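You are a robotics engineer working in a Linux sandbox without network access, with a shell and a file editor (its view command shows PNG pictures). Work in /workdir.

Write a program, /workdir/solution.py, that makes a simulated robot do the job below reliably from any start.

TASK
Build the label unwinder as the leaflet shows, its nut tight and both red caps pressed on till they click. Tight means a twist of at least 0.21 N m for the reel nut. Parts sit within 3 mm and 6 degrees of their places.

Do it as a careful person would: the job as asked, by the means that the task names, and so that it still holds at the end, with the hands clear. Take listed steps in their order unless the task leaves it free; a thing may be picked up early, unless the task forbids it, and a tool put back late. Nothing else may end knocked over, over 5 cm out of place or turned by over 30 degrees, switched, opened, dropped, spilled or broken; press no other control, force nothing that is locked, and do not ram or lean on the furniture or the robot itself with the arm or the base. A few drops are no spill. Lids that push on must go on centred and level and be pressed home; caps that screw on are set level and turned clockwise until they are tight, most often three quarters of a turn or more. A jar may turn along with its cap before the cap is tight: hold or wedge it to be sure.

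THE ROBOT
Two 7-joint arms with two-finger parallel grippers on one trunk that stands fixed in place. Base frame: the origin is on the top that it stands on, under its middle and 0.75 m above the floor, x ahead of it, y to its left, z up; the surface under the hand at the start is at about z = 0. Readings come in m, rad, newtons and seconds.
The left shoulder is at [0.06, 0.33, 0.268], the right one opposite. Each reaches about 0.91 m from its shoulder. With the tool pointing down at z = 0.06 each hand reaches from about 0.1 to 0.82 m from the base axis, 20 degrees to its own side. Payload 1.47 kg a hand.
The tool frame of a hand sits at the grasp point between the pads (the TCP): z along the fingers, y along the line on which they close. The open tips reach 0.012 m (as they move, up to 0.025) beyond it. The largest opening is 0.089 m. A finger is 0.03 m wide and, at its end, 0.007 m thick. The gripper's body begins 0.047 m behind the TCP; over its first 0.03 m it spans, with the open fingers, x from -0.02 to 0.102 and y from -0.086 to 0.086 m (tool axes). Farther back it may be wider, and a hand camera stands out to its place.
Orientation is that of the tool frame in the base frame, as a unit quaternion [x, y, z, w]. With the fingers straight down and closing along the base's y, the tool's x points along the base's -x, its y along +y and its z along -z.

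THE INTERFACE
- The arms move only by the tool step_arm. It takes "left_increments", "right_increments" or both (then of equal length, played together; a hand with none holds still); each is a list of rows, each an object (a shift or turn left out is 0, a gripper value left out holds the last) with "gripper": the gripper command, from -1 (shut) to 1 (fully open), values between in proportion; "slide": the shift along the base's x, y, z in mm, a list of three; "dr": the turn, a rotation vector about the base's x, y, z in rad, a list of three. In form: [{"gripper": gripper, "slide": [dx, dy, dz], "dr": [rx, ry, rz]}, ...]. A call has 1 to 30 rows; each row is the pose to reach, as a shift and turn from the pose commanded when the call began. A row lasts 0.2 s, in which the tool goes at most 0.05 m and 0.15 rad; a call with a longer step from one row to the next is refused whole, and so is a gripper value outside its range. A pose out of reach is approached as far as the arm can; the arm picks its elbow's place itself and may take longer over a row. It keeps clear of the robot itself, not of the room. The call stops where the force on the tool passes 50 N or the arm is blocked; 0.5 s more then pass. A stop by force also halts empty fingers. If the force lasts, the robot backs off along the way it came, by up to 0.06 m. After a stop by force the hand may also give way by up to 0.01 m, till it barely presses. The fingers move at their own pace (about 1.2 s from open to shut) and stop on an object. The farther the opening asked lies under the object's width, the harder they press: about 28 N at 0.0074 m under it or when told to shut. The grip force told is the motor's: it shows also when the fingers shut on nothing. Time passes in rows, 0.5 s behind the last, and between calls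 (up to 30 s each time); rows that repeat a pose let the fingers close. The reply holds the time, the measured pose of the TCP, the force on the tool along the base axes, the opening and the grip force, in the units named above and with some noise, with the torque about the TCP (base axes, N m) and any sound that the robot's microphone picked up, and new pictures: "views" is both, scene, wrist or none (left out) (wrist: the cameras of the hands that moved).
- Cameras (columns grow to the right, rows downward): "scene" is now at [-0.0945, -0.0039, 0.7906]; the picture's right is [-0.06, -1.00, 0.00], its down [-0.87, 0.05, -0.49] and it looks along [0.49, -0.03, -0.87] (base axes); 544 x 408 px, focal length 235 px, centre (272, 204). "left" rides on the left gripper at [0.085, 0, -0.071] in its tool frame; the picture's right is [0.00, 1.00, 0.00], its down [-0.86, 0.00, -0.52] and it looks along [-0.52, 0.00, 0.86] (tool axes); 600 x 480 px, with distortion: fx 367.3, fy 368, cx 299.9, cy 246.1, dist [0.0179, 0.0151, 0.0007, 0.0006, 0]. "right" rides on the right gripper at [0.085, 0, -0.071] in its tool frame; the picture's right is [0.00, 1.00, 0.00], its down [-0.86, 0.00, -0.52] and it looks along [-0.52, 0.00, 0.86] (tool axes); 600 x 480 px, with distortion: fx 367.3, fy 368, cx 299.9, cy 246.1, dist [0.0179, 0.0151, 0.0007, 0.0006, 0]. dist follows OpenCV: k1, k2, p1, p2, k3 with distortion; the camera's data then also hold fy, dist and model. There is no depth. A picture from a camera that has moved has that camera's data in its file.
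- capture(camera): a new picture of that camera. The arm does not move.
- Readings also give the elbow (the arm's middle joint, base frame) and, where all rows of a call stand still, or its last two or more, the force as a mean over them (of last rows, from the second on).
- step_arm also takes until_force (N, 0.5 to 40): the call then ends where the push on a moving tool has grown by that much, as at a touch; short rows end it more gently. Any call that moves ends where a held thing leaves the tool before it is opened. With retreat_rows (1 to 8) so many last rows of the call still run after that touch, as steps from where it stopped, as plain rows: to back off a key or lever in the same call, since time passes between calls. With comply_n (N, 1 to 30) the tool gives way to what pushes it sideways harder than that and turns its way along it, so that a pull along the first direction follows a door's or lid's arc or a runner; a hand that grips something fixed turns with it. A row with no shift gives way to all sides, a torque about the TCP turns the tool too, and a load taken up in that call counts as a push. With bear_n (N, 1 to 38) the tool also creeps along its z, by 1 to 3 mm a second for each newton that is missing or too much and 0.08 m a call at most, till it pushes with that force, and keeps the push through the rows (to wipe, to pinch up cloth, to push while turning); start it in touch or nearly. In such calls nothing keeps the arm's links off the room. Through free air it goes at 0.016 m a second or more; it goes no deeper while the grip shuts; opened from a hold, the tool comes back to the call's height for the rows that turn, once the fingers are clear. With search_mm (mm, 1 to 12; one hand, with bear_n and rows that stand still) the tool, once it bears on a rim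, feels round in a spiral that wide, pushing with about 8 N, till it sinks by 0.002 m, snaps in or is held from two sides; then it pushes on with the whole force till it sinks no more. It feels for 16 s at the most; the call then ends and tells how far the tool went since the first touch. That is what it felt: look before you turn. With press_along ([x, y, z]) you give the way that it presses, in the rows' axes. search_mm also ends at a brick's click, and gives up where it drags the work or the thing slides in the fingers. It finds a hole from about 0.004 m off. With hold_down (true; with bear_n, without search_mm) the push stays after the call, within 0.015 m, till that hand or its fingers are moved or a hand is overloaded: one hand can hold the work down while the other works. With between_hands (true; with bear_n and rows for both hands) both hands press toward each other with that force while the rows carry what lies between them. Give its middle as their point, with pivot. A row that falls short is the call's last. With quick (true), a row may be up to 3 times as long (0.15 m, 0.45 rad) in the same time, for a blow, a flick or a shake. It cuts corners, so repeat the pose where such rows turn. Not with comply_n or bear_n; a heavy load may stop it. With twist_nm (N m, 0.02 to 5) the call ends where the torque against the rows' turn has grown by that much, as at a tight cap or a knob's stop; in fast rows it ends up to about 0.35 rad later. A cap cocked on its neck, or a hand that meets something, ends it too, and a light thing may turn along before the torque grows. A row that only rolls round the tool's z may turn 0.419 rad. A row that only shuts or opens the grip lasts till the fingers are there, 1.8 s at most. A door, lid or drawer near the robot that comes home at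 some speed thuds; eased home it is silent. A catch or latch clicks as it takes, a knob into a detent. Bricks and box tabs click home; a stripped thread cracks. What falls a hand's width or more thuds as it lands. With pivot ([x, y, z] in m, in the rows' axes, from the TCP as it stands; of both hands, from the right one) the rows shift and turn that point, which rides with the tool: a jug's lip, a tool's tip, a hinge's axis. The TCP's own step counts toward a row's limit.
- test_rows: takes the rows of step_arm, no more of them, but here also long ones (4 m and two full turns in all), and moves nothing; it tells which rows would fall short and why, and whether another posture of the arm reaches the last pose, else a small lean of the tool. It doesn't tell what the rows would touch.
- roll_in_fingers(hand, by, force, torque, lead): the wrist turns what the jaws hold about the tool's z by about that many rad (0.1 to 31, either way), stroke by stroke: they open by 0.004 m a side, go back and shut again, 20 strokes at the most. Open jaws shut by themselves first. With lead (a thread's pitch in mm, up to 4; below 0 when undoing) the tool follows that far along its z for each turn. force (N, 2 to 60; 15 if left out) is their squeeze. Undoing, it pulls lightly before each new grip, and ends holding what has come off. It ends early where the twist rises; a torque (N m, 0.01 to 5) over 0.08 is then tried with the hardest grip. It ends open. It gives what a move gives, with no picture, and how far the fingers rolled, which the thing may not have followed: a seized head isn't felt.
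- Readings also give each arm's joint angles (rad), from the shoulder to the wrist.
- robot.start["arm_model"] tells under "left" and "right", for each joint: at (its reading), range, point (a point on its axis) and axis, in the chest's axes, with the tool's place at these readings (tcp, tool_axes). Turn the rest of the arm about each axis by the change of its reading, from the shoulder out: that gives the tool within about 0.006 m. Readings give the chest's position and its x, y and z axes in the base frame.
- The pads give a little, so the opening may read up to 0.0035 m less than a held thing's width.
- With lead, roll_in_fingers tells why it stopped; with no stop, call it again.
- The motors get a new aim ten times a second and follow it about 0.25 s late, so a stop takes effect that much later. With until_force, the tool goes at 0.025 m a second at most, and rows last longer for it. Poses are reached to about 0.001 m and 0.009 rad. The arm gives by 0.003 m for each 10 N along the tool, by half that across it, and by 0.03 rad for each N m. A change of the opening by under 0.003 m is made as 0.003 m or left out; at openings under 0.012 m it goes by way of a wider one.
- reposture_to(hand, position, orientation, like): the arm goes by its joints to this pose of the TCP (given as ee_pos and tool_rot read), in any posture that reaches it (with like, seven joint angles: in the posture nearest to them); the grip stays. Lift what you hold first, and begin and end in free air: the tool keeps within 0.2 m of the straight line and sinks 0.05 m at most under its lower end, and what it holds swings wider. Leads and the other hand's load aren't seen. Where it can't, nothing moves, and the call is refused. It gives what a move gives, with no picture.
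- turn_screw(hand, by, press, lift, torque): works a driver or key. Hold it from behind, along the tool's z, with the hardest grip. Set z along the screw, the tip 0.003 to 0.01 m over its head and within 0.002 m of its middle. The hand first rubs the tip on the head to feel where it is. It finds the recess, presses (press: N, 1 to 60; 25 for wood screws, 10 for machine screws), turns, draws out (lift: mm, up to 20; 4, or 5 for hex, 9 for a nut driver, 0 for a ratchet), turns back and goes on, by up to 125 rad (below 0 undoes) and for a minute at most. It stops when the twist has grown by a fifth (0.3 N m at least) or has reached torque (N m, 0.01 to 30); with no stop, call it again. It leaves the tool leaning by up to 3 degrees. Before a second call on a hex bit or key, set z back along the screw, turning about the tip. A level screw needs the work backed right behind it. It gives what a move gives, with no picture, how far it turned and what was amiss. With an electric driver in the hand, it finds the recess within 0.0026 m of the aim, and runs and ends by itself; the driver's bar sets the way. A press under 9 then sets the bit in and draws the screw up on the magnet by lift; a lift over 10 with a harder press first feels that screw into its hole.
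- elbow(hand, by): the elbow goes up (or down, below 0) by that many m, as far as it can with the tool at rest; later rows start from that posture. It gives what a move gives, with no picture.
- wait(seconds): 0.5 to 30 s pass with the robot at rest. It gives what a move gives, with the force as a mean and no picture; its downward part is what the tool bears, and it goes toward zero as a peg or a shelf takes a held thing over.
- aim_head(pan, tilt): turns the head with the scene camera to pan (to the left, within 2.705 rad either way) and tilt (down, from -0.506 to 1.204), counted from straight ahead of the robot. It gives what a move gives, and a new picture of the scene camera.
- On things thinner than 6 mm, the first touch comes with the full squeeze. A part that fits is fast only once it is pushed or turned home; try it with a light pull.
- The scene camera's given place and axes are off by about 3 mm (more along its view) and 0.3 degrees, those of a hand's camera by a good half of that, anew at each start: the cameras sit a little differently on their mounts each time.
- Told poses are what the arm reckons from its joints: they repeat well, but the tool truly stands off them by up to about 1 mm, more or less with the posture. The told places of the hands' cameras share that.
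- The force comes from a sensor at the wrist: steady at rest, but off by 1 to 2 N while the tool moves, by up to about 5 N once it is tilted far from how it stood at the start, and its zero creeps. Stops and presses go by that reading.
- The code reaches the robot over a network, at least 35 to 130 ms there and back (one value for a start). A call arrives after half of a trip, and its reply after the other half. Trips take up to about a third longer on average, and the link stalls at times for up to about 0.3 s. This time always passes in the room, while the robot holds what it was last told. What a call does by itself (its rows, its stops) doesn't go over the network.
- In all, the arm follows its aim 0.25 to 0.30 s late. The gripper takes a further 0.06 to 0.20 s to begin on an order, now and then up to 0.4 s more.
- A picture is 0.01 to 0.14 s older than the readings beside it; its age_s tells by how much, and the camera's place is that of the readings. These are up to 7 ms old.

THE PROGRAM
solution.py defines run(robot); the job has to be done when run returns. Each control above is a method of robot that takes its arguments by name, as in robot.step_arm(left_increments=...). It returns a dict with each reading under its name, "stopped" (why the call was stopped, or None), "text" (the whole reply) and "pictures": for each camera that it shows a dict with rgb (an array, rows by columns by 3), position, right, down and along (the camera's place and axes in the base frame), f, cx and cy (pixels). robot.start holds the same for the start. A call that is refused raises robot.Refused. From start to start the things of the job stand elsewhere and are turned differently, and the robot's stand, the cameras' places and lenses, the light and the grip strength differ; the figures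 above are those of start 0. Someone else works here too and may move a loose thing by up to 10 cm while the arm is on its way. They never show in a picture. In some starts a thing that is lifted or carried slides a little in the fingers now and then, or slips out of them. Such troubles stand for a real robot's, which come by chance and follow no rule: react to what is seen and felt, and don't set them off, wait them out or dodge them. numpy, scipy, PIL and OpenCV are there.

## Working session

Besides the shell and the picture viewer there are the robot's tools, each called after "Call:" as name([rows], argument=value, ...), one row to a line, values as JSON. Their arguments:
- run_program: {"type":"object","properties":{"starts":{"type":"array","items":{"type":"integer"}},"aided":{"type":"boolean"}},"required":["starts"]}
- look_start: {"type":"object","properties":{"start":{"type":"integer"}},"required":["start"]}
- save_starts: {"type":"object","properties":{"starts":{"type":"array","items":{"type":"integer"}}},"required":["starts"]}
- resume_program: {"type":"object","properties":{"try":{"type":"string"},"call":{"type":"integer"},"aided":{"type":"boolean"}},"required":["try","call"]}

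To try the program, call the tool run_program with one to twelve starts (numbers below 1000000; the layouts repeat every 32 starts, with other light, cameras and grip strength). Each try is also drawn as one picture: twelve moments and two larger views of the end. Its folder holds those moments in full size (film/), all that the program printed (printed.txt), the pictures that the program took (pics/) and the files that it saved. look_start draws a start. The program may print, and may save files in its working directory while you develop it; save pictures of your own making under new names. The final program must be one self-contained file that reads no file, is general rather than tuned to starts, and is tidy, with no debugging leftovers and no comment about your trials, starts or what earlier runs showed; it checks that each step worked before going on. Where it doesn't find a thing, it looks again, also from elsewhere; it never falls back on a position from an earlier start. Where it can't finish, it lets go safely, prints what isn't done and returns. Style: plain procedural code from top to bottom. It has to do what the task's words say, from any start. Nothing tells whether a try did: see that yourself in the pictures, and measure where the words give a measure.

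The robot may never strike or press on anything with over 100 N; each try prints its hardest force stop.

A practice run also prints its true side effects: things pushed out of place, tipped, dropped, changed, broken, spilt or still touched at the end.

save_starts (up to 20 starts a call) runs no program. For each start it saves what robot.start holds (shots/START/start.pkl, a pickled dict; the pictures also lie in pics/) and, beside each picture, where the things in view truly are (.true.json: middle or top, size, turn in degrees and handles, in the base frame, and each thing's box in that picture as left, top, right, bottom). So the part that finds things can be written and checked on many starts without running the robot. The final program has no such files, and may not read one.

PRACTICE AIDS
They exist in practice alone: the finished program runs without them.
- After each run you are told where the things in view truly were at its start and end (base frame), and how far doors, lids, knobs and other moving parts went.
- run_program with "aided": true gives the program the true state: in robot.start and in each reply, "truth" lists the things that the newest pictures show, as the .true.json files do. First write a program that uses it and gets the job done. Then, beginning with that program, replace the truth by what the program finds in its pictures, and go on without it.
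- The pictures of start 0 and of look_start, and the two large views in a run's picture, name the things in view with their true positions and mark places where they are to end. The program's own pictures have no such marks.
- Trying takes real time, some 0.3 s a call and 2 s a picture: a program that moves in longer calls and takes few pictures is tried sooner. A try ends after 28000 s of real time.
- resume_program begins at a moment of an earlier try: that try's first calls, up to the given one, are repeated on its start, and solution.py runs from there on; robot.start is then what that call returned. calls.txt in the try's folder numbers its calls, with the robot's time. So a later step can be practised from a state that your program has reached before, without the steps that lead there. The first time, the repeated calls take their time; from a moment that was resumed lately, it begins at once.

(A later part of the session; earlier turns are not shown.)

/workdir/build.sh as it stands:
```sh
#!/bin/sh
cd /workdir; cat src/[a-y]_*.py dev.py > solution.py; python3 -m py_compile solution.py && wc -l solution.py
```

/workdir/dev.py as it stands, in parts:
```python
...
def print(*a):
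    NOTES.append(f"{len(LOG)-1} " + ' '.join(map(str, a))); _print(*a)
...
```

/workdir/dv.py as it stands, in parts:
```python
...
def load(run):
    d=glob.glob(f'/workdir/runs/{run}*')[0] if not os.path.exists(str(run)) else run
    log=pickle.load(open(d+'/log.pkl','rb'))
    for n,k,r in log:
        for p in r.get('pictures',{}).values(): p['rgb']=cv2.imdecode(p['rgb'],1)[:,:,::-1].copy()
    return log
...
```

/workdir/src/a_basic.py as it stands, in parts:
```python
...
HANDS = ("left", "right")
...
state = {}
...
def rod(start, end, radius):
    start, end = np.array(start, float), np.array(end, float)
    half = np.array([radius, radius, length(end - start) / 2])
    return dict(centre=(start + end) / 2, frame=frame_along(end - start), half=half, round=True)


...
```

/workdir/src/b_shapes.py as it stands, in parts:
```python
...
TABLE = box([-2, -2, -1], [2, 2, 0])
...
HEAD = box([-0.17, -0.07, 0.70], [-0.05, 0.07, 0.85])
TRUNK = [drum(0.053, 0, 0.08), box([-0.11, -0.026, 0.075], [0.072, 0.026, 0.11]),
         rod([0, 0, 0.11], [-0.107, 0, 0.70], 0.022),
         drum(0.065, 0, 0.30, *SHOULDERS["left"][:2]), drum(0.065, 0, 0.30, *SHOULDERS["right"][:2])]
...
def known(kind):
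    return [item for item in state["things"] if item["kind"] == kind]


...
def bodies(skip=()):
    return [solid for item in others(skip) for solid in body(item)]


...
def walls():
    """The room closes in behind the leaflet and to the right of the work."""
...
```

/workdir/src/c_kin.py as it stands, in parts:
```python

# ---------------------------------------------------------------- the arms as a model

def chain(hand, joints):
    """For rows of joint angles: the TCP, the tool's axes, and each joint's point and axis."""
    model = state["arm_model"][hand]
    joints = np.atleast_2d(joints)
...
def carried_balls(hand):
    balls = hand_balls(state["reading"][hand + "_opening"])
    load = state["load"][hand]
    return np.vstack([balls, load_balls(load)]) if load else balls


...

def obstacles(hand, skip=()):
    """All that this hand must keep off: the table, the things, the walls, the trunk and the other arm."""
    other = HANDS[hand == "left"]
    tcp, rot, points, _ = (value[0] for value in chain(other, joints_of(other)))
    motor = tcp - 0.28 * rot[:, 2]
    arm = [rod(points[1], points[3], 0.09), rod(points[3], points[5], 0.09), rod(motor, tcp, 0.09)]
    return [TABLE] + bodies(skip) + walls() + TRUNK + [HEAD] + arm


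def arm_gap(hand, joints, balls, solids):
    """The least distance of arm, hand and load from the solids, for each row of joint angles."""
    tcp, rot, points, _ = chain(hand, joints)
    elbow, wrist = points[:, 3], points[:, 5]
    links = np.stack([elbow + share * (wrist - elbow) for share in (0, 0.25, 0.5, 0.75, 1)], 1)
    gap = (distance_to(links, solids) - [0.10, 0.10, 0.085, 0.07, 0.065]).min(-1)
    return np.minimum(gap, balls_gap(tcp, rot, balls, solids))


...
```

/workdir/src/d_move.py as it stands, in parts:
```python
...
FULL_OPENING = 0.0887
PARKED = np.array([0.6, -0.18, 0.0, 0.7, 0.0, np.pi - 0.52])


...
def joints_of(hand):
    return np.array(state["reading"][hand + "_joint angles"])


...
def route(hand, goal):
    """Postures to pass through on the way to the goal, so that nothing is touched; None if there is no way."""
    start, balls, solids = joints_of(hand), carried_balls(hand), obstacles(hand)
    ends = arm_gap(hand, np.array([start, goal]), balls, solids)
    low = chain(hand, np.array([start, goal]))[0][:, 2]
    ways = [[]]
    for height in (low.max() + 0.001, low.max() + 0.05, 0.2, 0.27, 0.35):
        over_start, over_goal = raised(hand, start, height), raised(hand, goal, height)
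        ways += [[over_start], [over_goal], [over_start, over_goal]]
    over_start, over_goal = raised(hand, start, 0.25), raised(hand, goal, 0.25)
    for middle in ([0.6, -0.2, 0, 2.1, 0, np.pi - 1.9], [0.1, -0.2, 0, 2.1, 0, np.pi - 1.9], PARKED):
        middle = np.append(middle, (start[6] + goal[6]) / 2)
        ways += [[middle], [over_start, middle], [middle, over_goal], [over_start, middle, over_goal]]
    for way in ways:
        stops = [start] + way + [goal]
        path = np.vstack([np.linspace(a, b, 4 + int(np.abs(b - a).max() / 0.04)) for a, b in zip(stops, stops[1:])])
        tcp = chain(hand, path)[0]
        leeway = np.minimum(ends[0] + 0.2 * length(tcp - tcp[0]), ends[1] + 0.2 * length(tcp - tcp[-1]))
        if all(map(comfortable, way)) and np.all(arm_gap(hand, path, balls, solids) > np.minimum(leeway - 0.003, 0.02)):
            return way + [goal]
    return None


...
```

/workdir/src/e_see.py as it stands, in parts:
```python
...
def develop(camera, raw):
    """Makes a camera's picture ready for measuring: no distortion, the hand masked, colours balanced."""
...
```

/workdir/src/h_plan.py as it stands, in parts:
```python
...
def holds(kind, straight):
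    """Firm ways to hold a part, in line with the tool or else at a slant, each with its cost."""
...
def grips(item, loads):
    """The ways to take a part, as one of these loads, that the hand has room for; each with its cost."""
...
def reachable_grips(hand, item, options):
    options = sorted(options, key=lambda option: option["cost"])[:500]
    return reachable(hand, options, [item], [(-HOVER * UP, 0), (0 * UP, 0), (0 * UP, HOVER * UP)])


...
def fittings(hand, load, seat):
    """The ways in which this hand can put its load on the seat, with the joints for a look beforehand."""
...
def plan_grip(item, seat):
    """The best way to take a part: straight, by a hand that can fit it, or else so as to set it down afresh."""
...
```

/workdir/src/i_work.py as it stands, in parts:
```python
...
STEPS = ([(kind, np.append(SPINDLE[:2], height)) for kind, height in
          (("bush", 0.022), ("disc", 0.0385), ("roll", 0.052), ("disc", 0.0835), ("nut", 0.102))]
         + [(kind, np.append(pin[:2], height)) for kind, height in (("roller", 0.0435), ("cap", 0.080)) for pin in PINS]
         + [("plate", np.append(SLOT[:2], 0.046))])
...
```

View /workdir/runs/014_start1/film.png

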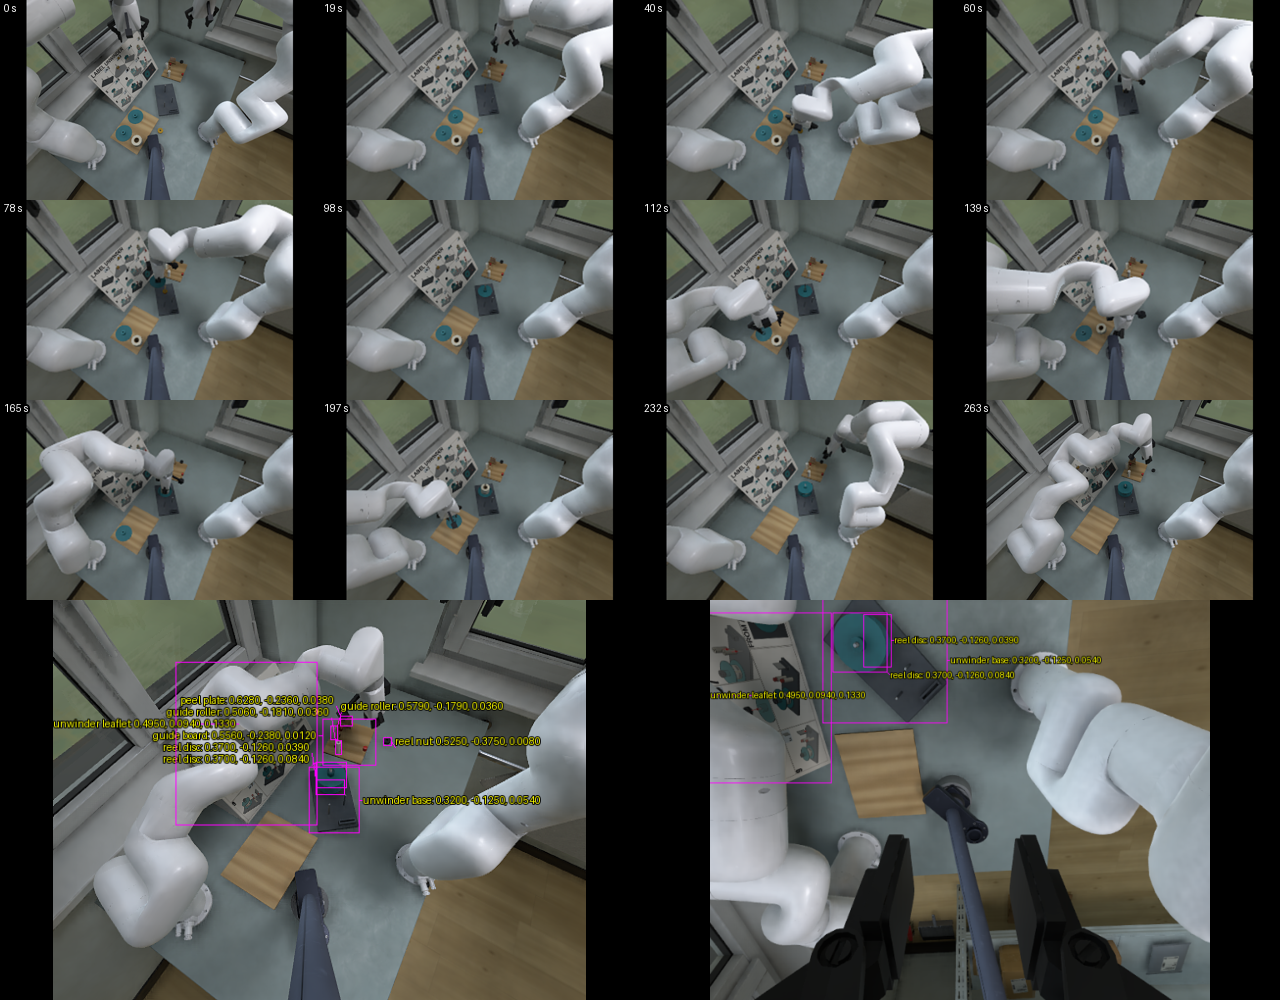

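```bash
cd /workdir && cat dv.py | head -60; cat t8.py; cat > trk.py <<'E'
import pickle,sys,numpy as np
from scipy.spatial.transform import Rotation as R
np.set_printoptions(precision=2,suppress=True,linewidth=200)
L=pickle.load(open(sys.argv[1]+'/log.pkl','rb'))
cmd={}
a,b=int(sys.argv[2]),int(sys.argv[3])
for i,(n,k,r) in enumerate(L):
    if n=='reposture_to':
        h=k['hand']; cmd[h]=np.array(k['position']),R.from_quat(k['orientation'])
    elif n=='step_arm':
        h='left' if 'left_increments' in k else 'right'
        row=k[h+'_increments'][-1]
        p,q=cmd[h]
        cmd[h]=p+np.array(row.get('slide',[0,0,0]))/1000,R.from_rotvec(row.get('dr',[0,0,0]))*q
    else: continue
    if a<=i<=b:
        print(i,n,h,np.array(row.get('slide',[0,0,0])) if n=='step_arm' else '', 'err',(np.array(r[h+'_ee_pos'])-cmd[h][0])*1000,(R.from_quat(r[h+'_tool_rot'])*cmd[h][1].inv()).as_rotvec()*1000,str(r['stopped'])[:20], round(r['clock'],1))
E
python3 trk.py runs/014_start1 19 135
```

```text
import glob,pickle,cv2,numpy as np,os,sys
for f in sorted(glob.glob('/workdir/src/[a-y]_*.py')): exec(compile(open(f).read(),f,'exec'))
np.set_printoptions(precision=4,suppress=True,linewidth=200)
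def load(run):
    d=glob.glob(f'/workdir/runs/{run}*')[0] if not os.path.exists(str(run)) else run
    log=pickle.load(open(d+'/log.pkl','rb'))
    for n,k,r in log:
        for p in r.get('pictures',{}).values(): p['rgb']=cv2.imdecode(p['rgb'],1)[:,:,::-1].copy()
    return log
def raws(log): return [(c,p) for n,k,r in log for c,p in r.get('pictures',{}).items()]
def gam(im,g=.7): return (255*(im[:,:,::-1]/255.)**g).astype('u1').copy()
def grid(ims,cols,out='a.png'):
    H=max(i.shape[0] for i in ims);W=max(i.shape[1] for i in ims)
    ims=[cv2.copyMakeBorder(i,0,H-i.shape[0],0,W-i.shape[1],0) for i in ims]
    while len(ims)%cols: ims.append(ims[0]*0)
    cv2.imwrite('/workdir/'+out,np.vstack([np.hstack(ims[i:i+cols]) for i in range(0,len(ims),cols)]))
def rawproj(p,X):
    d=np.array(X)-p['position']; x=np.stack([d@p['right'],d@p['down'],d@p['along']],-1)
    K=np.array([[p['f'],0,p['cx']],[0,p.get('fy',p['f']),p['cy']],[0,0,1]])
    return cv2.projectPoints(x.reshape(-1,3),np.zeros(3),np.zeros(3),K,np.array(p.get('dist',[0.]*5),float))[0][:,0]
def rawray(p,uv):
    K=np.array([[p['f'],0,p['cx']],[0,p.get('fy',p['f']),p['cy']],[0,0,1]])
    x=cv2.undistortPoints(np.array([[uv]],float),K,np.array(p.get('dist',[0.]*5),float))[0,0]
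    return np.array(p['position']),unit(x[0]*np.array(p['right'])+x[1]*np.array(p['down'])+p['along'])
def tri(obs):
    A=0;b=0
    for p,uv in obs:
        o,d=rawray(p,uv);M=np.eye(3)-np.outer(d,d);A=A+M;b=b+M@o
    X=np.linalg.solve(A,b); return X,[np.round(rawproj(p,X)[0]-uv,1) for p,uv in obs]
DATA=sorted(glob.glob('/workdir/runs/00[89]_start*'))
DATA=[d for d in DATA if os.path.exists(d+'/tags.pkl')]
def dataset(d):
    log=load(d); tags,th=pickle.load(open(d+'/tags.pkl','rb')); P=raws(log)[3:]
    state.update(reading=log[0][2],arm_model=log[0][2]['arm_model'],chest=np.array([0,0,.268]),things=th,load=dict(left=None,right=None))
    return [(t if t!='scene' else ('scene',None),c,p) for t,(c,p) in zip(tags,P)],th
def crop(p,X,r,z):
    u=rawproj(p,[X])[0]; return cv2.resize(cv2.getRectSubPix(gam(p['rgb']),(2*r,2*r),(float(u[0]),float(u[1]))),None,fx=z,fy=z,interpolation=cv2.INTER_CUBIC)
def developed(d,M=None):
    """-> list of (tag,picture), truth things; sets state"""
    log=load(d); tags,th=pickle.load(open(d+'/tags.pkl','rb'))
    state.clear(); state.update({'arm_model':log[0][2]['arm_model'],'chest':np.array([0,0,.268]),'things':[],'load':dict(left=None,right=None),'mount':M or {},'table colour':{}})
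    out=[]
    for n,k,r in log[1:]:
        if 'left_ee_pos' in r: state['reading']=r
        for c,p in r.get('pictures',{}).items():
            t=tags[len(out)]; out.append((t if t!='scene' else ('scene',None),develop(c,p)))
    return out,th
def draw(p,items,z=1,at=None,r=60,col=(0,255,255),occ=()):
    im=gam(p['rgb']); o=np.zeros(2)
    if at is not None:
        u=project(p,np.array(at))[0].round(); o=u-r; im=cv2.getRectSubPix(im,(2*r+1,2*r+1),(float(u[0]),float(u[1])))
    im=cv2.resize(im,None,fx=z,fy=z,interpolation=cv2.INTER_CUBIC)
    for it in items:
        X,_,_,_,seen=match_edges(it['kind'],it['place'][None],it['frame'][None],p,2,occ)
        for u in project(p,X[seen])[0]:
            v=((u-o+.5)*z-.5).round().astype(int)
            if 0<=v[0]<im.shape[1] and 0<=v[1]<im.shape[0]: im[v[1]:v[1]+1+(z>2.5),v[0]:v[0]+1+(z>2.5)]=col
    return im
def note(*a): pass
# offline planning check on truth (upright/tilt approximations)
from dv import *
import lay,time,pickle
NAMES={'unwinder base':'base','reel disc':'disc','pickup label roll':'roll','brass bush':'bush','guide roller':'roller','peel plate':'plate','reel nut':'nut','pin cap':'cap','reel board':'reel board','guide board':'guide board','unwinder leaflet':'leaflet'}
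from cache import *
for i in [int(a) for a in sys.argv[1:]]:
    D,th,F=prepared(DATA[i]); state['things']=[t for t in F]; state['pictures']=[D[0][1]]
    state.update({'active':'right','failed grips':[]})
    for b in F[2:]:
        tr=[t for t in th if t['kind']==b['kind']]
        if tr: b.update(place=tr[0]['place'],frame=tr[0]['frame'])
    for t in th:
        if t['kind'] in GRIPS:
            P=views_of(D,t); state['things'].append(find_part(t['kind'],P,t['place'],.02) if t['tilt'] else t)
    r=dict(state['reading'])
    for h in HANDS:
        q=np.append(PARKED,0); r[h+'_joint angles']=q; r[h+'_ee_pos']=chain(h,q)[0][0]
    state['reading']=r; o=[]
    for k,seat in STEPS:
        t0=time.time(); L=[(it,plan_grip(it,seat)) for it in known(k) if 'seat' not in it]
        if not L: continue
        it,g=min(L,key=lambda p:p[1]['cost'] if p[1] else 99)
        o.append(f"{k}{tilt(it):.0f}:"+(f"{g['hand'][0]}{'' if g['direct'] else '*'+str(round(np.degrees(g['load']['slant'])))} {g['cost']:.1f}" if g else 'NONE')+f" {time.time()-t0:.0f}s")
        it['seat']=seat; move_base(F[1]['place'],F[1]['frame'])
    print(DATA[i][-7:],' | '.join(o),flush=True)
19 reposture_to right  err [ 0.54 -0.35 -0.07] [-0.52 -1.93 -0.31] None 39.7
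20 step_arm right [0 0 0] err [ 0.44 -0.15  0.13] [-0.52 -1.93  1.62] None 41.3
22 step_arm right [  0.79   0.89 -40.13] err [ 0.76 -0.34  0.25] [-1.04 -3.86  3.24] None 44.0
23 step_arm right [ -0.31   0.19 -20.13] err [ 0.17 -0.43  0.28] [-1.55 -5.8   4.86] None 45.7
24 step_arm right [0 0 0] err [ 0.27 -0.73  0.08] [0.52 1.93 1.  ] None 47.2
25 step_arm right [ 0.  0. 25.] err [ 0.07 -0.43  0.08] [0.52 1.93 1.  ] None 48.6
26 step_arm right [ 0.  0. 35.] err [-0.03 -0.63 -0.22] [-1.41  2.45  1.  ] None 49.9
28 reposture_to right  err [ 0.64 -0.76  0.07] [-4.26  1.67  0.97] None 52.0
30 step_arm right [ -1.55  -3.52 -24.62] err [-0.21 -0.44  0.29] [-0.08 -1.86  2.82] None 53.4
31 step_arm right [  0.85  -0.32 -12.22] err [ 0.64 -0.42  0.1 ] [ 3.33 -0.98  4.67] None 54.5
32 step_arm right [-0.85 -0.02  0.18] err [ 0.69 -0.09 -0.38] [-3.27 -0.05 -2.28] None 55.5
33 step_arm right [ -0.05  -0.32 -74.1 ] err [ 0.44 -0.27 -0.38] [-2.67  1.23 -2.04] None 60.0
34 step_arm right [0 0 0] err [ 0.34 -0.37  0.52] [ 0.13  0.82 -2.04] None 61.2
35 step_arm right [  0.    0.  101.2] err [ 0.74 -0.37  0.02] [ 0.13  0.82 -2.04] None 63.3
37 reposture_to right  err [-0.37  0.57 -0.56] [-6.31  0.45 -0.49] None 66.3
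38 step_arm right [0 0 0] err [-0.07  0.27 -0.36] [-4.46 -0.32 -2.34] None 67.5
40 step_arm right [  0.49  -0.44 -39.33] err [ 0.04 -0.59  0.57] [-0.76 -1.84 -2.84] None 70.2
41 step_arm right [ -0.11   0.86 -20.93] err [ 0.15 -0.75 -0.2 ] [ 2.93 -3.38 -3.32] None 71.8
42 step_arm right [0 0 0] err [ 0.15 -0.75 -0.1 ] [ 2.93 -3.38 -3.32] None 73.3
43 step_arm right [ 0.  0. 25.] err [-0.05 -0.05  0.9 ] [ 2.93 -3.38 -3.32] None 74.7
44 step_arm right [ 0.  0. 35.] err [-0.05 -0.65  0.3 ] [ 2.93 -3.38 -3.32] None 76.0
46 reposture_to right  err [ 0.9  -1.37  0.64] [ 4.22 -4.11  0.91] None 77.7
48 step_arm right [ -2.12 -49.57 -25.21] err [ 0.01 -0.21 -0.04] [-0.38 -4.31 -2.5 ] None 79.4
49 step_arm right [  0.88  -1.17 -11.31] err [ 0.63 -1.14 -0.03] [-4.97 -4.49 -5.91] None 80.5
50 step_arm right [-0.62  0.93 -0.01] err [ 0.35 -0.67 -0.11] [0.4  2.23 0.64] None 81.6
51 step_arm right [  0.28  -0.47 -82.23] err [ 0.76  0.3  64.92] [4.26 1.89 7.18] stopped in row 7 (ri 83.5
52 step_arm right [0 0 0] err [ 0.56  0.1  62.22] [7.09 1.84 8.59] None 85.2
53 step_arm right [  0.     0.   -62.33] err [  0.46   0.1  124.25] [10.95  1.5  16.52] stopped in row 2 (ri 86.2
54 step_arm right [0 0 0] err [  0.56  -0.1  116.35] [10.95  1.5  16.52] None 87.9
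55 step_arm right [  0.     0.   -54.13] err [  0.66   0.   116.19] [13.47  2.57 15.96] None 91.3
56 step_arm right [0 0 0] err [  0.76  -0.4  116.29] [ 9.26  4.08 15.94] None 92.4
57 step_arm right [  0.    0.  102.2] err [ -0.04  -0.1  116.49] [ 9.26  4.08 15.94] None 94.5
59 reposture_to right  err [-0.35 -0.76  0.65] [ 0.11 -5.6   2.82] None 97.9
60 reposture_to left  err [-0.22  0.05  0.12] [ 0.73  2.73 -4.44] None 100.7
62 reposture_to left  err [ 0.06  0.09 -0.48] [ 0.26  1.98 -1.06] None 103.8
64 reposture_to left  err [0.56 0.43 0.42] [-0.   -0.   -2.83] None 107.1
66 reposture_to left  err [-0.64  0.11 -0.43] [-1.69  2.74  1.29] None 112.0
68 reposture_to left  err [-0.34  0.12  0.27] [ 2.9   3.34 -4.42] None 114.2
70 reposture_to left  err [ 0.03  0.18 -0.25] [-0.6  -3.42 -1.91] None 120.1
71 reposture_to left  err [-0.57  0.38 -0.24] [-0.6   2.9  -1.91] None 121.5
72 step_arm left [0 0 0] err [ 0.33  0.28 -0.04] [-2.51  0.39 -1.31] None 122.9
74 reposture_to left  err [-0.34  0.58 -0.34] [-4.22 -3.28 -1.49] None 124.8
76 reposture_to left  err [ 0.18  0.18 -0.28] [-0.5   2.68 -3.97] None 129.4
78 reposture_to left  err [-1.38 -0.57 -0.86] [ 1.91  0.48 -2.71] None 134.0
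79 reposture_to left  err [-0.66 -0.58 -0.02] [-2.84 -5.67 -0.56] None 135.4
81 reposture_to left  err [-0.65 -0.11  0.23] [-3.22  2.98 -1.05] None 139.4
83 reposture_to left  err [-0.2  -0.13 -0.  ] [-2.46 -0.78 -0.18] None 141.9
84 reposture_to left  err [ 0.37 -0.22 -0.07] [-0.37 -2.8  -2.  ] None 143.6
85 step_arm left [0 0 0] err [ 0.17 -0.02  0.03] [ 0.85 -4.39 -2.  ] None 144.4
87 step_arm left [ -0.52   0.08 -40.1 ] err [0.1  0.   0.03] [4.4  0.85 6.  ] None 147.2
88 step_arm left [  0.08  -0.02 -20.  ] err [-0.28  0.83 -0.27] [-2.82  0.38  4.02] None 148.8
89 step_arm left [0 0 0] err [-0.28  0.63  0.03] [-2.82  0.38  4.02] None 150.8
90 step_arm left [ 0.  0. 25.] err [ 0.22 -0.07  0.33] [-2.82  0.38  4.02] None 152.2
91 step_arm left [ 0.  0. 35.] err [ 0.12  0.03 -0.07] [-2.82  0.38  4.02] None 153.5
93 reposture_to left  err [ 0.48  0.64 -0.32] [-0.51 -0.99  2.09] None 156.0
95 step_arm left [ -4.74 -15.51 -24.79] err [ 0.03  0.44 -0.12] [-1.13 -2.13  3.79] None 157.5
96 step_arm left [  0.46   0.19 -12.19] err [ 0.27 -0.15  0.17] [0.24 0.72 1.07] None 158.5
97 step_arm left [-0.24  0.59 -0.29] err [0.61 0.35 0.06] [ 1.6   3.57 -1.65] None 159.6
98 step_arm left [ -0.34  -0.51 -80.89] err [0.56 0.06 1.56] [ 1.76 -1.99 -7.13] stopped in row 21 (l 164.7
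99 step_arm left [0 0 0] err [0.56 0.06 1.46] [ 1.76 -1.99 -7.13] None 166.2
100 step_arm left [ 0.   0.  93.3] err [0.26 0.66 1.86] [ 1.76 -1.99 -7.13] None 168.1
102 reposture_to left  err [ 0.59 -0.95 -0.21] [-0.14  4.11 -3.05] None 172.7
103 step_arm left [0 0 0] err [ 0.59 -0.95 -0.31] [-0.14  4.11 -3.05] None 174.1
105 step_arm left [ -7.27  12.44 -37.23] err [ 0.66 -0.09  0.62] [ 1.03 -2.04 -5.  ] None 176.8
106 step_arm left [ -3.49   5.06 -19.73] err [ 0.65 -0.85  0.25] [3.   2.31 2.62] None 178.5
107 step_arm left [0 0 0] err [ 0.65 -0.95  0.25] [3.   2.31 2.62] None 180.0
108 step_arm left [ 0.  0. 25.] err [ 0.45 -0.75  0.55] [3.   2.31 2.62] None 181.4
109 step_arm left [ 0.  0. 35.] err [ 0.25 -0.65  0.35] [2.7  2.48 0.91] None 182.7
111 reposture_to left  err [-0.39  0.26  0.26] [ 1.29 -1.75 -2.67] None 185.4
112 step_arm left [  0.39  -0.26 -38.26] err [ 0.52 -0.19  0.63] [ 2.57 -3.49 -5.33] None 187.2
113 step_arm left [ -0.91   0.44 -13.36] err [ 0.73 -0.83  1.99] [ 3.73 -3.51  0.55] stopped in row 7 (le 189.5
114 step_arm left [0 0 0] err [ 0.73 -0.83  1.89] [ 3.73 -3.51  0.55] None 190.8
115 step_arm left [ 17.77 -10.26  56.38] err [-0.04 -0.17  1.91] [ 2.16 -3.09  2.79] None 192.4
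116 reposture_to left  err [ 0.15 -0.34  0.56] [-4.46  0.27 -0.03] None 194.0
118 reposture_to left  err [ 0.15 -0.23  0.36] [-2.24  1.72  1.06] None 197.2
120 reposture_to left  err [ 0.19 -0.06  0.44] [-2.24  1.72  3.04] None 198.9
121 step_arm left [0 0 0] err [ 0.19 -0.26  0.54] [-2.24  1.72  3.04] None 200.3
123 step_arm left [ -0.08   0.52 -40.29] err [0.27 0.12 0.32] [-2.5   3.71 -2.11] None 203.0
124 step_arm left [ -0.08  -0.38 -19.79] err [0.25 0.1  0.31] [-3.71 -2.52  0.91] None 204.6
125 step_arm left [0 0 0] err [0.15 0.2  0.31] [-3.71 -2.52  0.91] None 206.1
126 step_arm left [ 0.  0. 25.] err [ 0.25 -0.1   0.61] [-3.71 -2.52  0.91] None 207.6
127 step_arm left [ 0.  0. 35.] err [ 0.55 -0.7   0.71] [-0.01 -0.01  0.92] None 209.0
129 reposture_to left  err [-0.13  0.77 -0.01] [ 2.84  0.59 -0.42] None 212.0
131 step_arm left [-14.16 -48.83 -25.52] err [-1.17  0.3   0.31] [-1.76 -0.83 -3.03] None 213.8
132 step_arm left [  1.04   0.47 -12.32] err [-0.61  0.93 -0.17] [-0.36 -0.25 -1.23] None 214.8
133 step_arm left [-0.56 -0.63  0.48] err [-0.25  0.66  0.24] [1.03 0.31 0.58] None 215.9
134 step_arm left [ -0.36   0.27 -39.42] err [-0.29 -0.02  1.76] [2.43 0.88 2.39] stopped in row 10 (l 218.9
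135 step_arm left [0 0 0] err [-0.29 -0.12  1.76] [2.43 0.88 2.39] None 220.2
```

```bash
cd /workdir && python3 - <<'E'
import re
p='src/c_kin.py'; s=open(p).read()
old=s[s.index('def obstacles(hand, skip=()):'):s.index('def arm_gap')]
new='''def other_arm(hand, joints):
    """The arm on the other side as solids, when it stands at these joint angles."""
    tcp, rot, points, _ = (value[0] for value in chain(HANDS[hand == "left"], joints))
    return [rod(points[1], points[3], 0.09), rod(points[3], points[5], 0.09), rod(tcp - 0.28 * rot[:, 2], tcp, 0.09)]


def obstacles(hand, skip=()):
    """All that this hand must keep off: the table, the things, the walls, the trunk and the parked other arm."""
    return [TABLE] + bodies(skip) + walls() + TRUNK + [HEAD] + other_arm(hand, np.append(PARKED, 0))


'''
s=s.replace(old,new)
s=s.replace('''# ---------------------------------------------------------------- the arms as a model
''','''# ---------------------------------------------------------------- the arms as a model

PARKED = np.array([0.6, -0.18, 0.0, 0.7, 0.0, np.pi - 0.52])

''')
open(p,'w').write(s)
p='src/d_move.py'; s=open(p).read()
s=s.replace("PARKED = np.array([0.6, -0.18, 0.0, 0.7, 0.0, np.pi - 0.52])\n","")
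s=s.replace("    start, balls, solids = joints_of(hand), carried_balls(hand), obstacles(hand)\n","    start, balls = joints_of(hand), carried_balls(hand)\n    solids = obstacles(hand) + other_arm(hand, joints_of(HANDS[hand == \"left\"]))\n")
open(p,'w').write(s)
E
cat >> dv.py <<'E'
def restore(run, call, tag=None, log=None):
    """state as at the last note at or before this call"""
    d=glob.glob(f'/workdir/runs/{run}*')[0]
    log=log or load(d); S=[s for s in pickle.load(open(d+'/states.pkl','rb')) if s[0]<=call and (tag is None or s[1]==tag)]
    state.clear(); state.update(pickle.loads(S[-1][2]))
    first=next(i for i,(n,k,r) in enumerate(log) if n=='capture')
    def rd(i): return next(log[j][2] for j in range(i,-1,-1) if 'left_ee_pos' in log[j][2])
    def pic(i):
        keep=state.get('reading'); state['reading']=rd(i); (c,p),=log[i][2]['pictures'].items(); q=develop(c,p); state['reading']=keep; return q
    state['reading']=rd(call); state['pictures']=[pic(first)]
    return log,pic
E
cat > r1.py <<'E'
from dv import *
log,pic=restore('014',137,'confirm')
it=known('nut')[0]; seat=STEPS[4][1]
g=plan_grip(it,seat); print(g['hand'],g['direct'],g['cost'])
log,pic=restore('014',101,'confirm')
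it=[d for d in known('disc') if 'seat' not in d][0]; seat=STEPS[3][1]
g=plan_grip(it,seat); print(g['hand'],g['direct'],g['cost'])
st=grips(it,holds('disc',True)); print(len(st),sorted(x['cost'] for x in st)[:5])
for h in HANDS: print(h,len(fittings(h,holds('disc',True)[0],seat)),len(reachable_grips(h,it,st)))
print(it['place'],[ (w['centre'],w['half']) for w in walls()])
E
python3 r1.py
```

```text
right True 0.6914776295712016
right True 0.7407718577015344
1512 [np.float64(0.15359999999999985), np.float64(0.15359999999999985), np.float64(0.15359999999999985), np.float64(0.15359999999999985), np.float64(0.15359999999999985)]
left 22 0
right 22 454
[0.1358 0.1645 0.0185] [(array([1.1442, 0.837 , 1.0031]), array([2.   , 0.915, 1.   ])), (array([ 1.3672, -0.7973,  1.0021]), array([0.7577, 2.    , 1.    ]))]
```

```bash
cd /workdir && ./build.sh
```

```text
1554 solution.py
```

Call:
run_program(starts=[1,10,17])

```text
start 1: the program crashed; ended at 540 s after 246 calls; force stops 0; side effects: none; picture: runs/015_start1/film.png
truly, at the start (base frame, m): unwinder base middle [0.32, -0.125, 0.054], turned 179.0 degrees; reel disc middle [0.136, 0.165, 0.019], turned -40.0 degrees; reel disc middle [0.229, 0.088, 0.019], turned -40.0 degrees; pickup label roll middle [0.074, 0.089, 0.029], turned -40.0 degrees; brass bush middle [0.115, -0.049, 0.006], turned 153.0 degrees; guide roller middle [0.506, -0.181, 0.036], turned -167.0 degrees; guide roller middle [0.579, -0.179, 0.036], turned -46.0 degrees; peel plate middle [0.628, -0.236, 0.038], turned -32.0 degrees; reel nut middle [0.618, -0.305, 0.016], turned -71.0 degrees; pin cap middle [0.611, -0.215, 0.016], turned 2.0 degrees; pin cap middle [0.499, -0.283, 0.016], turned 163.0 degrees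; unwinder leaflet middle [0.495, 0.094, 0.133], turned -41.0 degrees; guide board middle [0.556, -0.238, 0.012], turned -32.0 degrees
truly, at the end (base frame, m): unwinder base middle [0.32, -0.125, 0.054], turned 179.0 degrees; reel disc middle [0.369, -0.126, 0.083], turned -102.0 degrees; reel disc middle [0.369, -0.126, 0.038], turned -86.0 degrees; guide roller middle [0.26, -0.101, 0.044], turned -170.0 degrees; guide roller middle [0.284, -0.155, 0.044], turned 26.0 degrees; peel plate middle [0.219, -0.151, 0.046], turned 179.0 degrees; pin cap middle [0.284, -0.156, 0.08], turned -15.0 degrees; pin cap middle [0.26, -0.101, 0.08], turned 171.0 degrees; reel board middle [0.157, 0.095, 0.004], turned -40.0 degrees; unwinder leaflet middle [0.495, 0.094, 0.133], turned -41.0 degrees; guide board middle [0.556, -0.238, 0.012], turned -32.0 degrees
truly, parts that move: right window handle turns from 0 (shut) to 90 (open) degrees: 0 at the start, 0 to 0 on the way, 0 at the end
Trying again: the plate is not on its seat.
Traceback (most recent call last):
  File "solution.py", line 1550, in run
    try: _run(Spy(robot))
         ~~~~^^^^^^^^^^^^
  File "solution.py", line 1508, in run
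    do_step(kind, seat)
    ~~~~~~~^^^^^^^^^^^^
  File "solution.py", line 1491, in do_step
    hand = next((hand for hand in HANDS if state["load"][hand]), None) or take(kind, seat)
                                                                          ~~~~^^^^^^^^^^^^
  File "solution.py", line 1343, in take
    if not item["sure"] and not inspect(item):
                                ~~~~~~~^^^^^^
  File "solution.py", line 975, in inspect
    seen = find_part(item["kind"], pictures, item["place"], 0.03, [item])
  File "solution.py", line 840, in find_part
    alike = [item for item in others(skip) if MATERIALS.get(item["kind"]) == MATERIALS[kind] or item["kind"] == "leaflet"]
                                                                             ~~~~~~~~~^^^^^^
KeyError: 'plate'

start 10: the program ran to its end; ended at 565 s after 327 calls; force stops 0; side effects: un plate is still touched; picture: runs/015_start10/film.png
truly, at the start (base frame, m): unwinder base middle [0.409, -0.114, 0.054], turned -32.0 degrees; reel disc middle [0.167, 0.145, 0.019], turned 53.0 degrees; reel disc middle [0.272, 0.052, 0.019], turned -42.0 degrees; pickup label roll middle [0.117, 0.059, 0.029], turned -42.0 degrees; brass bush middle [0.163, -0.021, 0.014], turned -2.0 degrees; guide roller middle [0.593, -0.4, 0.036], turned 84.0 degrees; guide roller middle [0.528, -0.338, 0.036], turned 158.0 degrees; peel plate middle [0.637, -0.315, 0.038], turned -45.0 degrees; reel nut middle [0.557, -0.294, 0.016], turned -154.0 degrees; pin cap middle [0.68, -0.328, 0.008], turned -160.0 degrees; pin cap middle [0.55, -0.244, 0.016], turned 127.0 degrees; guide board middle [0.566, -0.301, 0.012], turned -45.0 degrees; unwinder leaflet middle [0.551, 0.042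, 0.133], turned -44.0 degrees; reel board middle [0.2, 0.062, 0.004], turned -42.0 degrees
truly, at the end (base frame, m): unwinder base middle [0.409, -0.114, 0.054], turned -32.0 degrees; reel disc middle [0.367, -0.087, 0.083], turned 156.0 degrees; reel disc middle [0.367, -0.087, 0.038], turned -75.0 degrees; pickup label roll middle [0.367, -0.087, 0.052], turned -89.0 degrees; guide roller middle [0.448, -0.164, 0.044], turned 111.0 degrees; guide roller middle [0.455, -0.106, 0.044], turned -147.0 degrees; peel plate middle [0.505, -0.148, 0.08], turned -32.0 degrees; reel nut middle [0.366, -0.087, 0.102], turned -176.0 degrees; pin cap middle [0.455, -0.106, 0.08], turned 145.0 degrees; pin cap middle [0.447, -0.165, 0.08], turned 109.0 degrees; unwinder leaflet middle [0.551, 0.042, 0.133], turned -44.0 degrees; guide board middle [0.566, -0.301, 0.012], turned -45.0 degrees; right window handle middle [0.562, 0.265, 0.527], turned to 0.0 degrees (shut 0.0, open 90.0); reel board middle [0.2, 0.063, 0.004], turned -42.0 degrees
truly, parts that move: right window handle turns from 0 (shut) to 90 (open) degrees: 0 at the start, 0 to 0 on the way, 0 at the end
Trying again: the bush did not go on.
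Trying again: the base is not to be found.
Trying again: the nut did not go on.
Trying again: the nut did not go on.
Trying again: the nut did not go on.
Trying again: the nut did not go on.
Trying again: the nut did not go on.
Trying again: the cap did not go on.
Trying again: the cap did not go on.
Trying again: the plate did not go on.
Trying again: the plate did not go on.
Trying again: the plate did not go on.
Trying again: the plate did not go on.
Trying again: the plate did not go on.
Trying again: the plate did not go on.
Stopped: the plate could not be fitted. Not fitted: plate.

start 17: the program ran to its end; ended at 219 s after 157 calls; force stops 0; side effects: un nut is still touched; picture: runs/015_start17/film.png
truly, at the start (base frame, m): unwinder base middle [0.279, -0.063, 0.054], turned -49.0 degrees; reel disc middle [0.382, 0.27, 0.019], turned -94.0 degrees; reel disc middle [0.373, 0.15, 0.019], turned -94.0 degrees; pickup label roll middle [0.285, 0.277, 0.029], turned -94.0 degrees; brass bush middle [0.198, 0.165, 0.006], turned -53.0 degrees; guide roller middle [0.283, -0.315, 0.036], turned 82.0 degrees; guide roller middle [0.366, -0.285, 0.036], turned 177.0 degrees; peel plate middle [0.359, -0.364, 0.038], turned -91.0 degrees; reel nut middle [0.291, -0.227, 0.016], turned -94.0 degrees; pin cap middle [0.348, -0.39, 0.016], turned -156.0 degrees; unwinder leaflet middle [0.558, -0.033, 0.133], turned -88.0 degrees; guide board middle [0.32, -0.303, 0.012], turned -91.0 degrees; reel board middle [0.338, 0.213, 0.004], turned -94.0 degrees
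truly, at the end (base frame, m): unwinder base middle [0.279, -0.063, 0.054], turned -49.0 degrees; reel disc middle [0.247, -0.025, 0.084], turned -117.0 degrees; reel disc middle [0.247, -0.024, 0.039], turned -133.0 degrees; guide roller middle [0.283, -0.315, 0.036], turned 82.0 degrees; guide roller middle [0.366, -0.285, 0.036], turned 177.0 degrees; peel plate middle [0.359, -0.364, 0.038], turned -91.0 degrees; reel nut middle [0.245, -0.026, 0.133], turned -100.0 degrees; pin cap middle [0.348, -0.39, 0.016], turned -156.0 degrees; pin cap middle [0.212, -0.385, 0.008], turned 88.0 degrees; reel board middle [0.338, 0.213, 0.004], turned -94.0 degrees; unwinder leaflet middle [0.558, -0.033, 0.133], turned -88.0 degrees; guide board middle [0.32, -0.303, 0.012], turned -91.0 degrees
Trying again: the nut did not go on.
Trying again: the nut did not go on.
Trying again: the nut did not go on.
Trying again: the nut did not go on.
Trying again: the nut did not go on.
Trying again: the nut did not go on.
Stopped: the nut could not be fitted. Not fitted: nut, roller, roller, cap, cap, plate.
```

```bash
cd /workdir; grep -n "" runs/015_start1/notes.txt | sed -n '/plan nut/,$p' | cut -d: -f2- | cut -c1-150 | grep -v "^  "
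```

```text
106 plan nut [ 617.6 -305.5   16. ] ax[0.0, 0.0, 1.0] s=0.87 right True 0 [ 0.   0.  21.9] 0.0435 0.2274
109 hover nut s=0.91 d=[-0.2 -0.1  0. ] rot=[-0.   0.2 -0. ]
112 grip right [-0.1  0.2 -0.2] 0.028 None
115 load nut s=0.73 d=[-0.1  0.1  0.1] rot=[-0.  -0.1 -0. ]
117 load nut s=0.76 d=[ 0.1 -0.1  0.3] rot=[-0.   0.4  0. ]
117 base base s=0.81 d=[-0.3 -0.   0.1] rot=[0.  0.1 0. ]
120 over [ 0.8 -0.2  4. ]
121 sunk 0.00656 0.007 [ 0.5  0.1 -6.6] [0.6, 0.4, -0.1] stopped in row 4 (right hand): the force on the tool changed by as muc
123 roll -0.0032 16.06 None None
124 roll -0.0066 15.71 None None
125 roll -0.0083 6.336 the twist at the wrist rose to the torque asked for None
127 confirm 0.8324 0.8204 [-0.   0.3 -0.8]
127 plan roller [ 505.8 -180.3   35.5] ax[0.0, 0.0, 1.0] s=0.84 right True 0 [-0.  0. 30.] 0.036 0.02354
130 hover roller s=0.79 d=[ 0.3 -0.4  0.3] rot=[-0.   0.1  0. ]
133 grip right [ 0.1 -0.1  0. ] 0.0192 None
136 load roller s=0.64 d=[-0.1  0.  -0.3] rot=[ 0.3 -0.3  0. ]
139 load roller s=0.77 d=[0.1 0.4 0.4] rot=[ 0.2 -0.3  0. ]
139 base base s=0.86 d=[ 0.2 -0.8  0.1] rot=[-0.   0.1 -0. ]
142 over [0.2 0.5 2.8]
143 sunk 0.04691 0.066 [ -0.1  -0.4 -46.9] [0.6, 0.1, -0.7] stopped in row 15 (right hand): the force on the tool changed by as mu
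144 ease [  0.2  -0.5 -55.5] [0.1, 0.5, -0.3] None
145 sunk 0.05851 0.066 [ -0.4   0.2 -58.5] [0.6, 0.1, -0.6] stopped in row 3 (right hand): the force on the tool changed by as muc
146 ease [  0.    0.4 -65.9] [-0.4, -1.0, 4.2] None
147 sunk 0.06591 0.066 [ -0.1  -0.1 -65.9] [-0.1, 0.0, 0.7] stopped in row 1 (right hand): the force on the tool changed by as muc
150 confirm 0.9384 0.8761 [ 0.1 -0.3  0.5]
150 plan roller [ 578.1 -178.4   35.5] ax[0.0, 0.0, 1.0] s=0.85 right True 0 [-0.  0. 30.] 0.036 0.07428
153 hover roller s=0.86 d=[-0.2 -0.9  0.2] rot=[-0.2 -0.  -0. ]
156 grip right [ 0.5 -0.1  0.3] 0.0192 None
159 load roller s=0.65 d=[ 0.2  0.1 -0.2] rot=[-0.1 -0.3 -0. ]
161 load roller s=0.73 d=[ 0.2 -0.   0.2] rot=[-0.   0.2 -0. ]
161 base base s=0.82 d=[-0.1  0.   0. ] rot=[-0.1  0.   0.1]
164 over [-0.1  0.6  2.9]
165 sunk 0.06571 0.066 [  0.6   0.4 -65.7] [0.2, 0.6, -0.1] stopped in row 18 (right hand): the force on the tool changed by as mu
168 confirm 0.952 0.8885 [-0.8 -0.4  1. ]
168 plan cap [ 498.2 -282.2   16. ] ax[0.0, 0.0, 1.0] s=0.90 right True 0 [ 0.  0. 21.] 0.032 0.2856
171 hover cap s=0.90 d=[ 0.3 -0.4 -0.2] rot=[ 0.1  0.1 -0. ]
174 grip right [-0.  -0.3  0.6] 0.016 None
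177 load cap s=0.80 d=[0.  0.1 0.4] rot=[-0.   0.4  0. ]
181 load cap s=0.75 d=[-0.3 -0.1 -0.1] rot=[ 0.   0.1 -0. ]
181 base base s=0.88 d=[-0.2 -0.4  0.1] rot=[-0.  -0.  -0.1]
184 over [0.1 0.8 3.3]
185 sunk 0.00827 0.008 [-0.4 -0.  -8.3] [-0.1, 3.1, 0.1] None
191 HEARD snap
191 press 15 [ 260.3 -100.9  111.4] [-2.89, -4.28, 14.0] snap
194 confirm 0.9224 0.8924 [-0.  -0.4 -0.2]
194 plan cap [ 610.7 -214.7   16. ] ax[0.0, 0.0, 1.0] s=0.85 right True 0 [ 8.  0. 21.] 0.032 0.7734
197 hover cap s=0.87 d=[ 0.3 -0.4 -0. ] rot=[ 0.  0. -0.]
200 grip right [0.  0.6 0.1] 0.016 None
203 load cap s=0.71 d=[-0.5 -0.2  0.2] rot=[-0.   0.4  0. ]
205 load cap s=0.80 d=[-0.1  0.  -0.2] rot=[-0.  -0.3  0. ]
205 base base s=0.84 d=[0.5 0.5 0.4] rot=[ 0.   0.1 -0. ]
208 over [0.8 0.1 3.2]
209 sunk 0.008973 0.008 [ 0.2  0.  -9. ] [0.3, 1.2, 0.7] None
215 press 15 [ 285.1 -154.8  112.1] [-6.14, -1.51, 14.34] None
216 HEARD snap
216 press 26 [ 285.4 -154.   111.2] [-8.98, -3.68, 24.85] snap
219 confirm 0.8864 0.8803 [-0.1 -0.3  0. ]
219 plan plate [ 627.  -235.5   38. ] ax[0.0, 0.0, 1.0] s=0.00 right True 0 [-0.   0.  34.4] 0.02 0.06251
222 hover plate s=0.67 d=[-0.1 -0.7 -0.5] rot=[-0.4  1.2 -0.5]
225 grip right [-0.4  0.3  0.7] 0.004 None
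228 load plate s=0.66 d=[-1.7  0.8  0.7] rot=[ 0.1  1.3 -0.2]
231 load plate s=0.68 d=[-0.  -0.6  0.2] rot=[ 0.2  0.3 -0.1]
231 base base s=0.81 d=[ 0.2  0.4 -0.3] rot=[-0.  -0.   0.2]
234 over [0.5 0.1 3. ]
235 sunk 0.01028 0.018 [ -0.1  -0.5 -10.3] [0.0, -0.5, -0.5] stopped in row 5 (right hand): the force on the tool changed by as muc
236 ease [ -0.4  -0.7 -17.6] [0.6, 0.6, -0.6] None
237 sunk 0.01858 0.018 [  0.1  -0.3 -18.6] [1.3, 0.0, 0.3] None
240 confirm 0.7418 0.6135 [ 0.3  0.4 -3.1]
240 Trying again: the plate is not on its seat.
Traceback (most recent call last):
KeyError: 'plate'

real 882s cpu 31s
```

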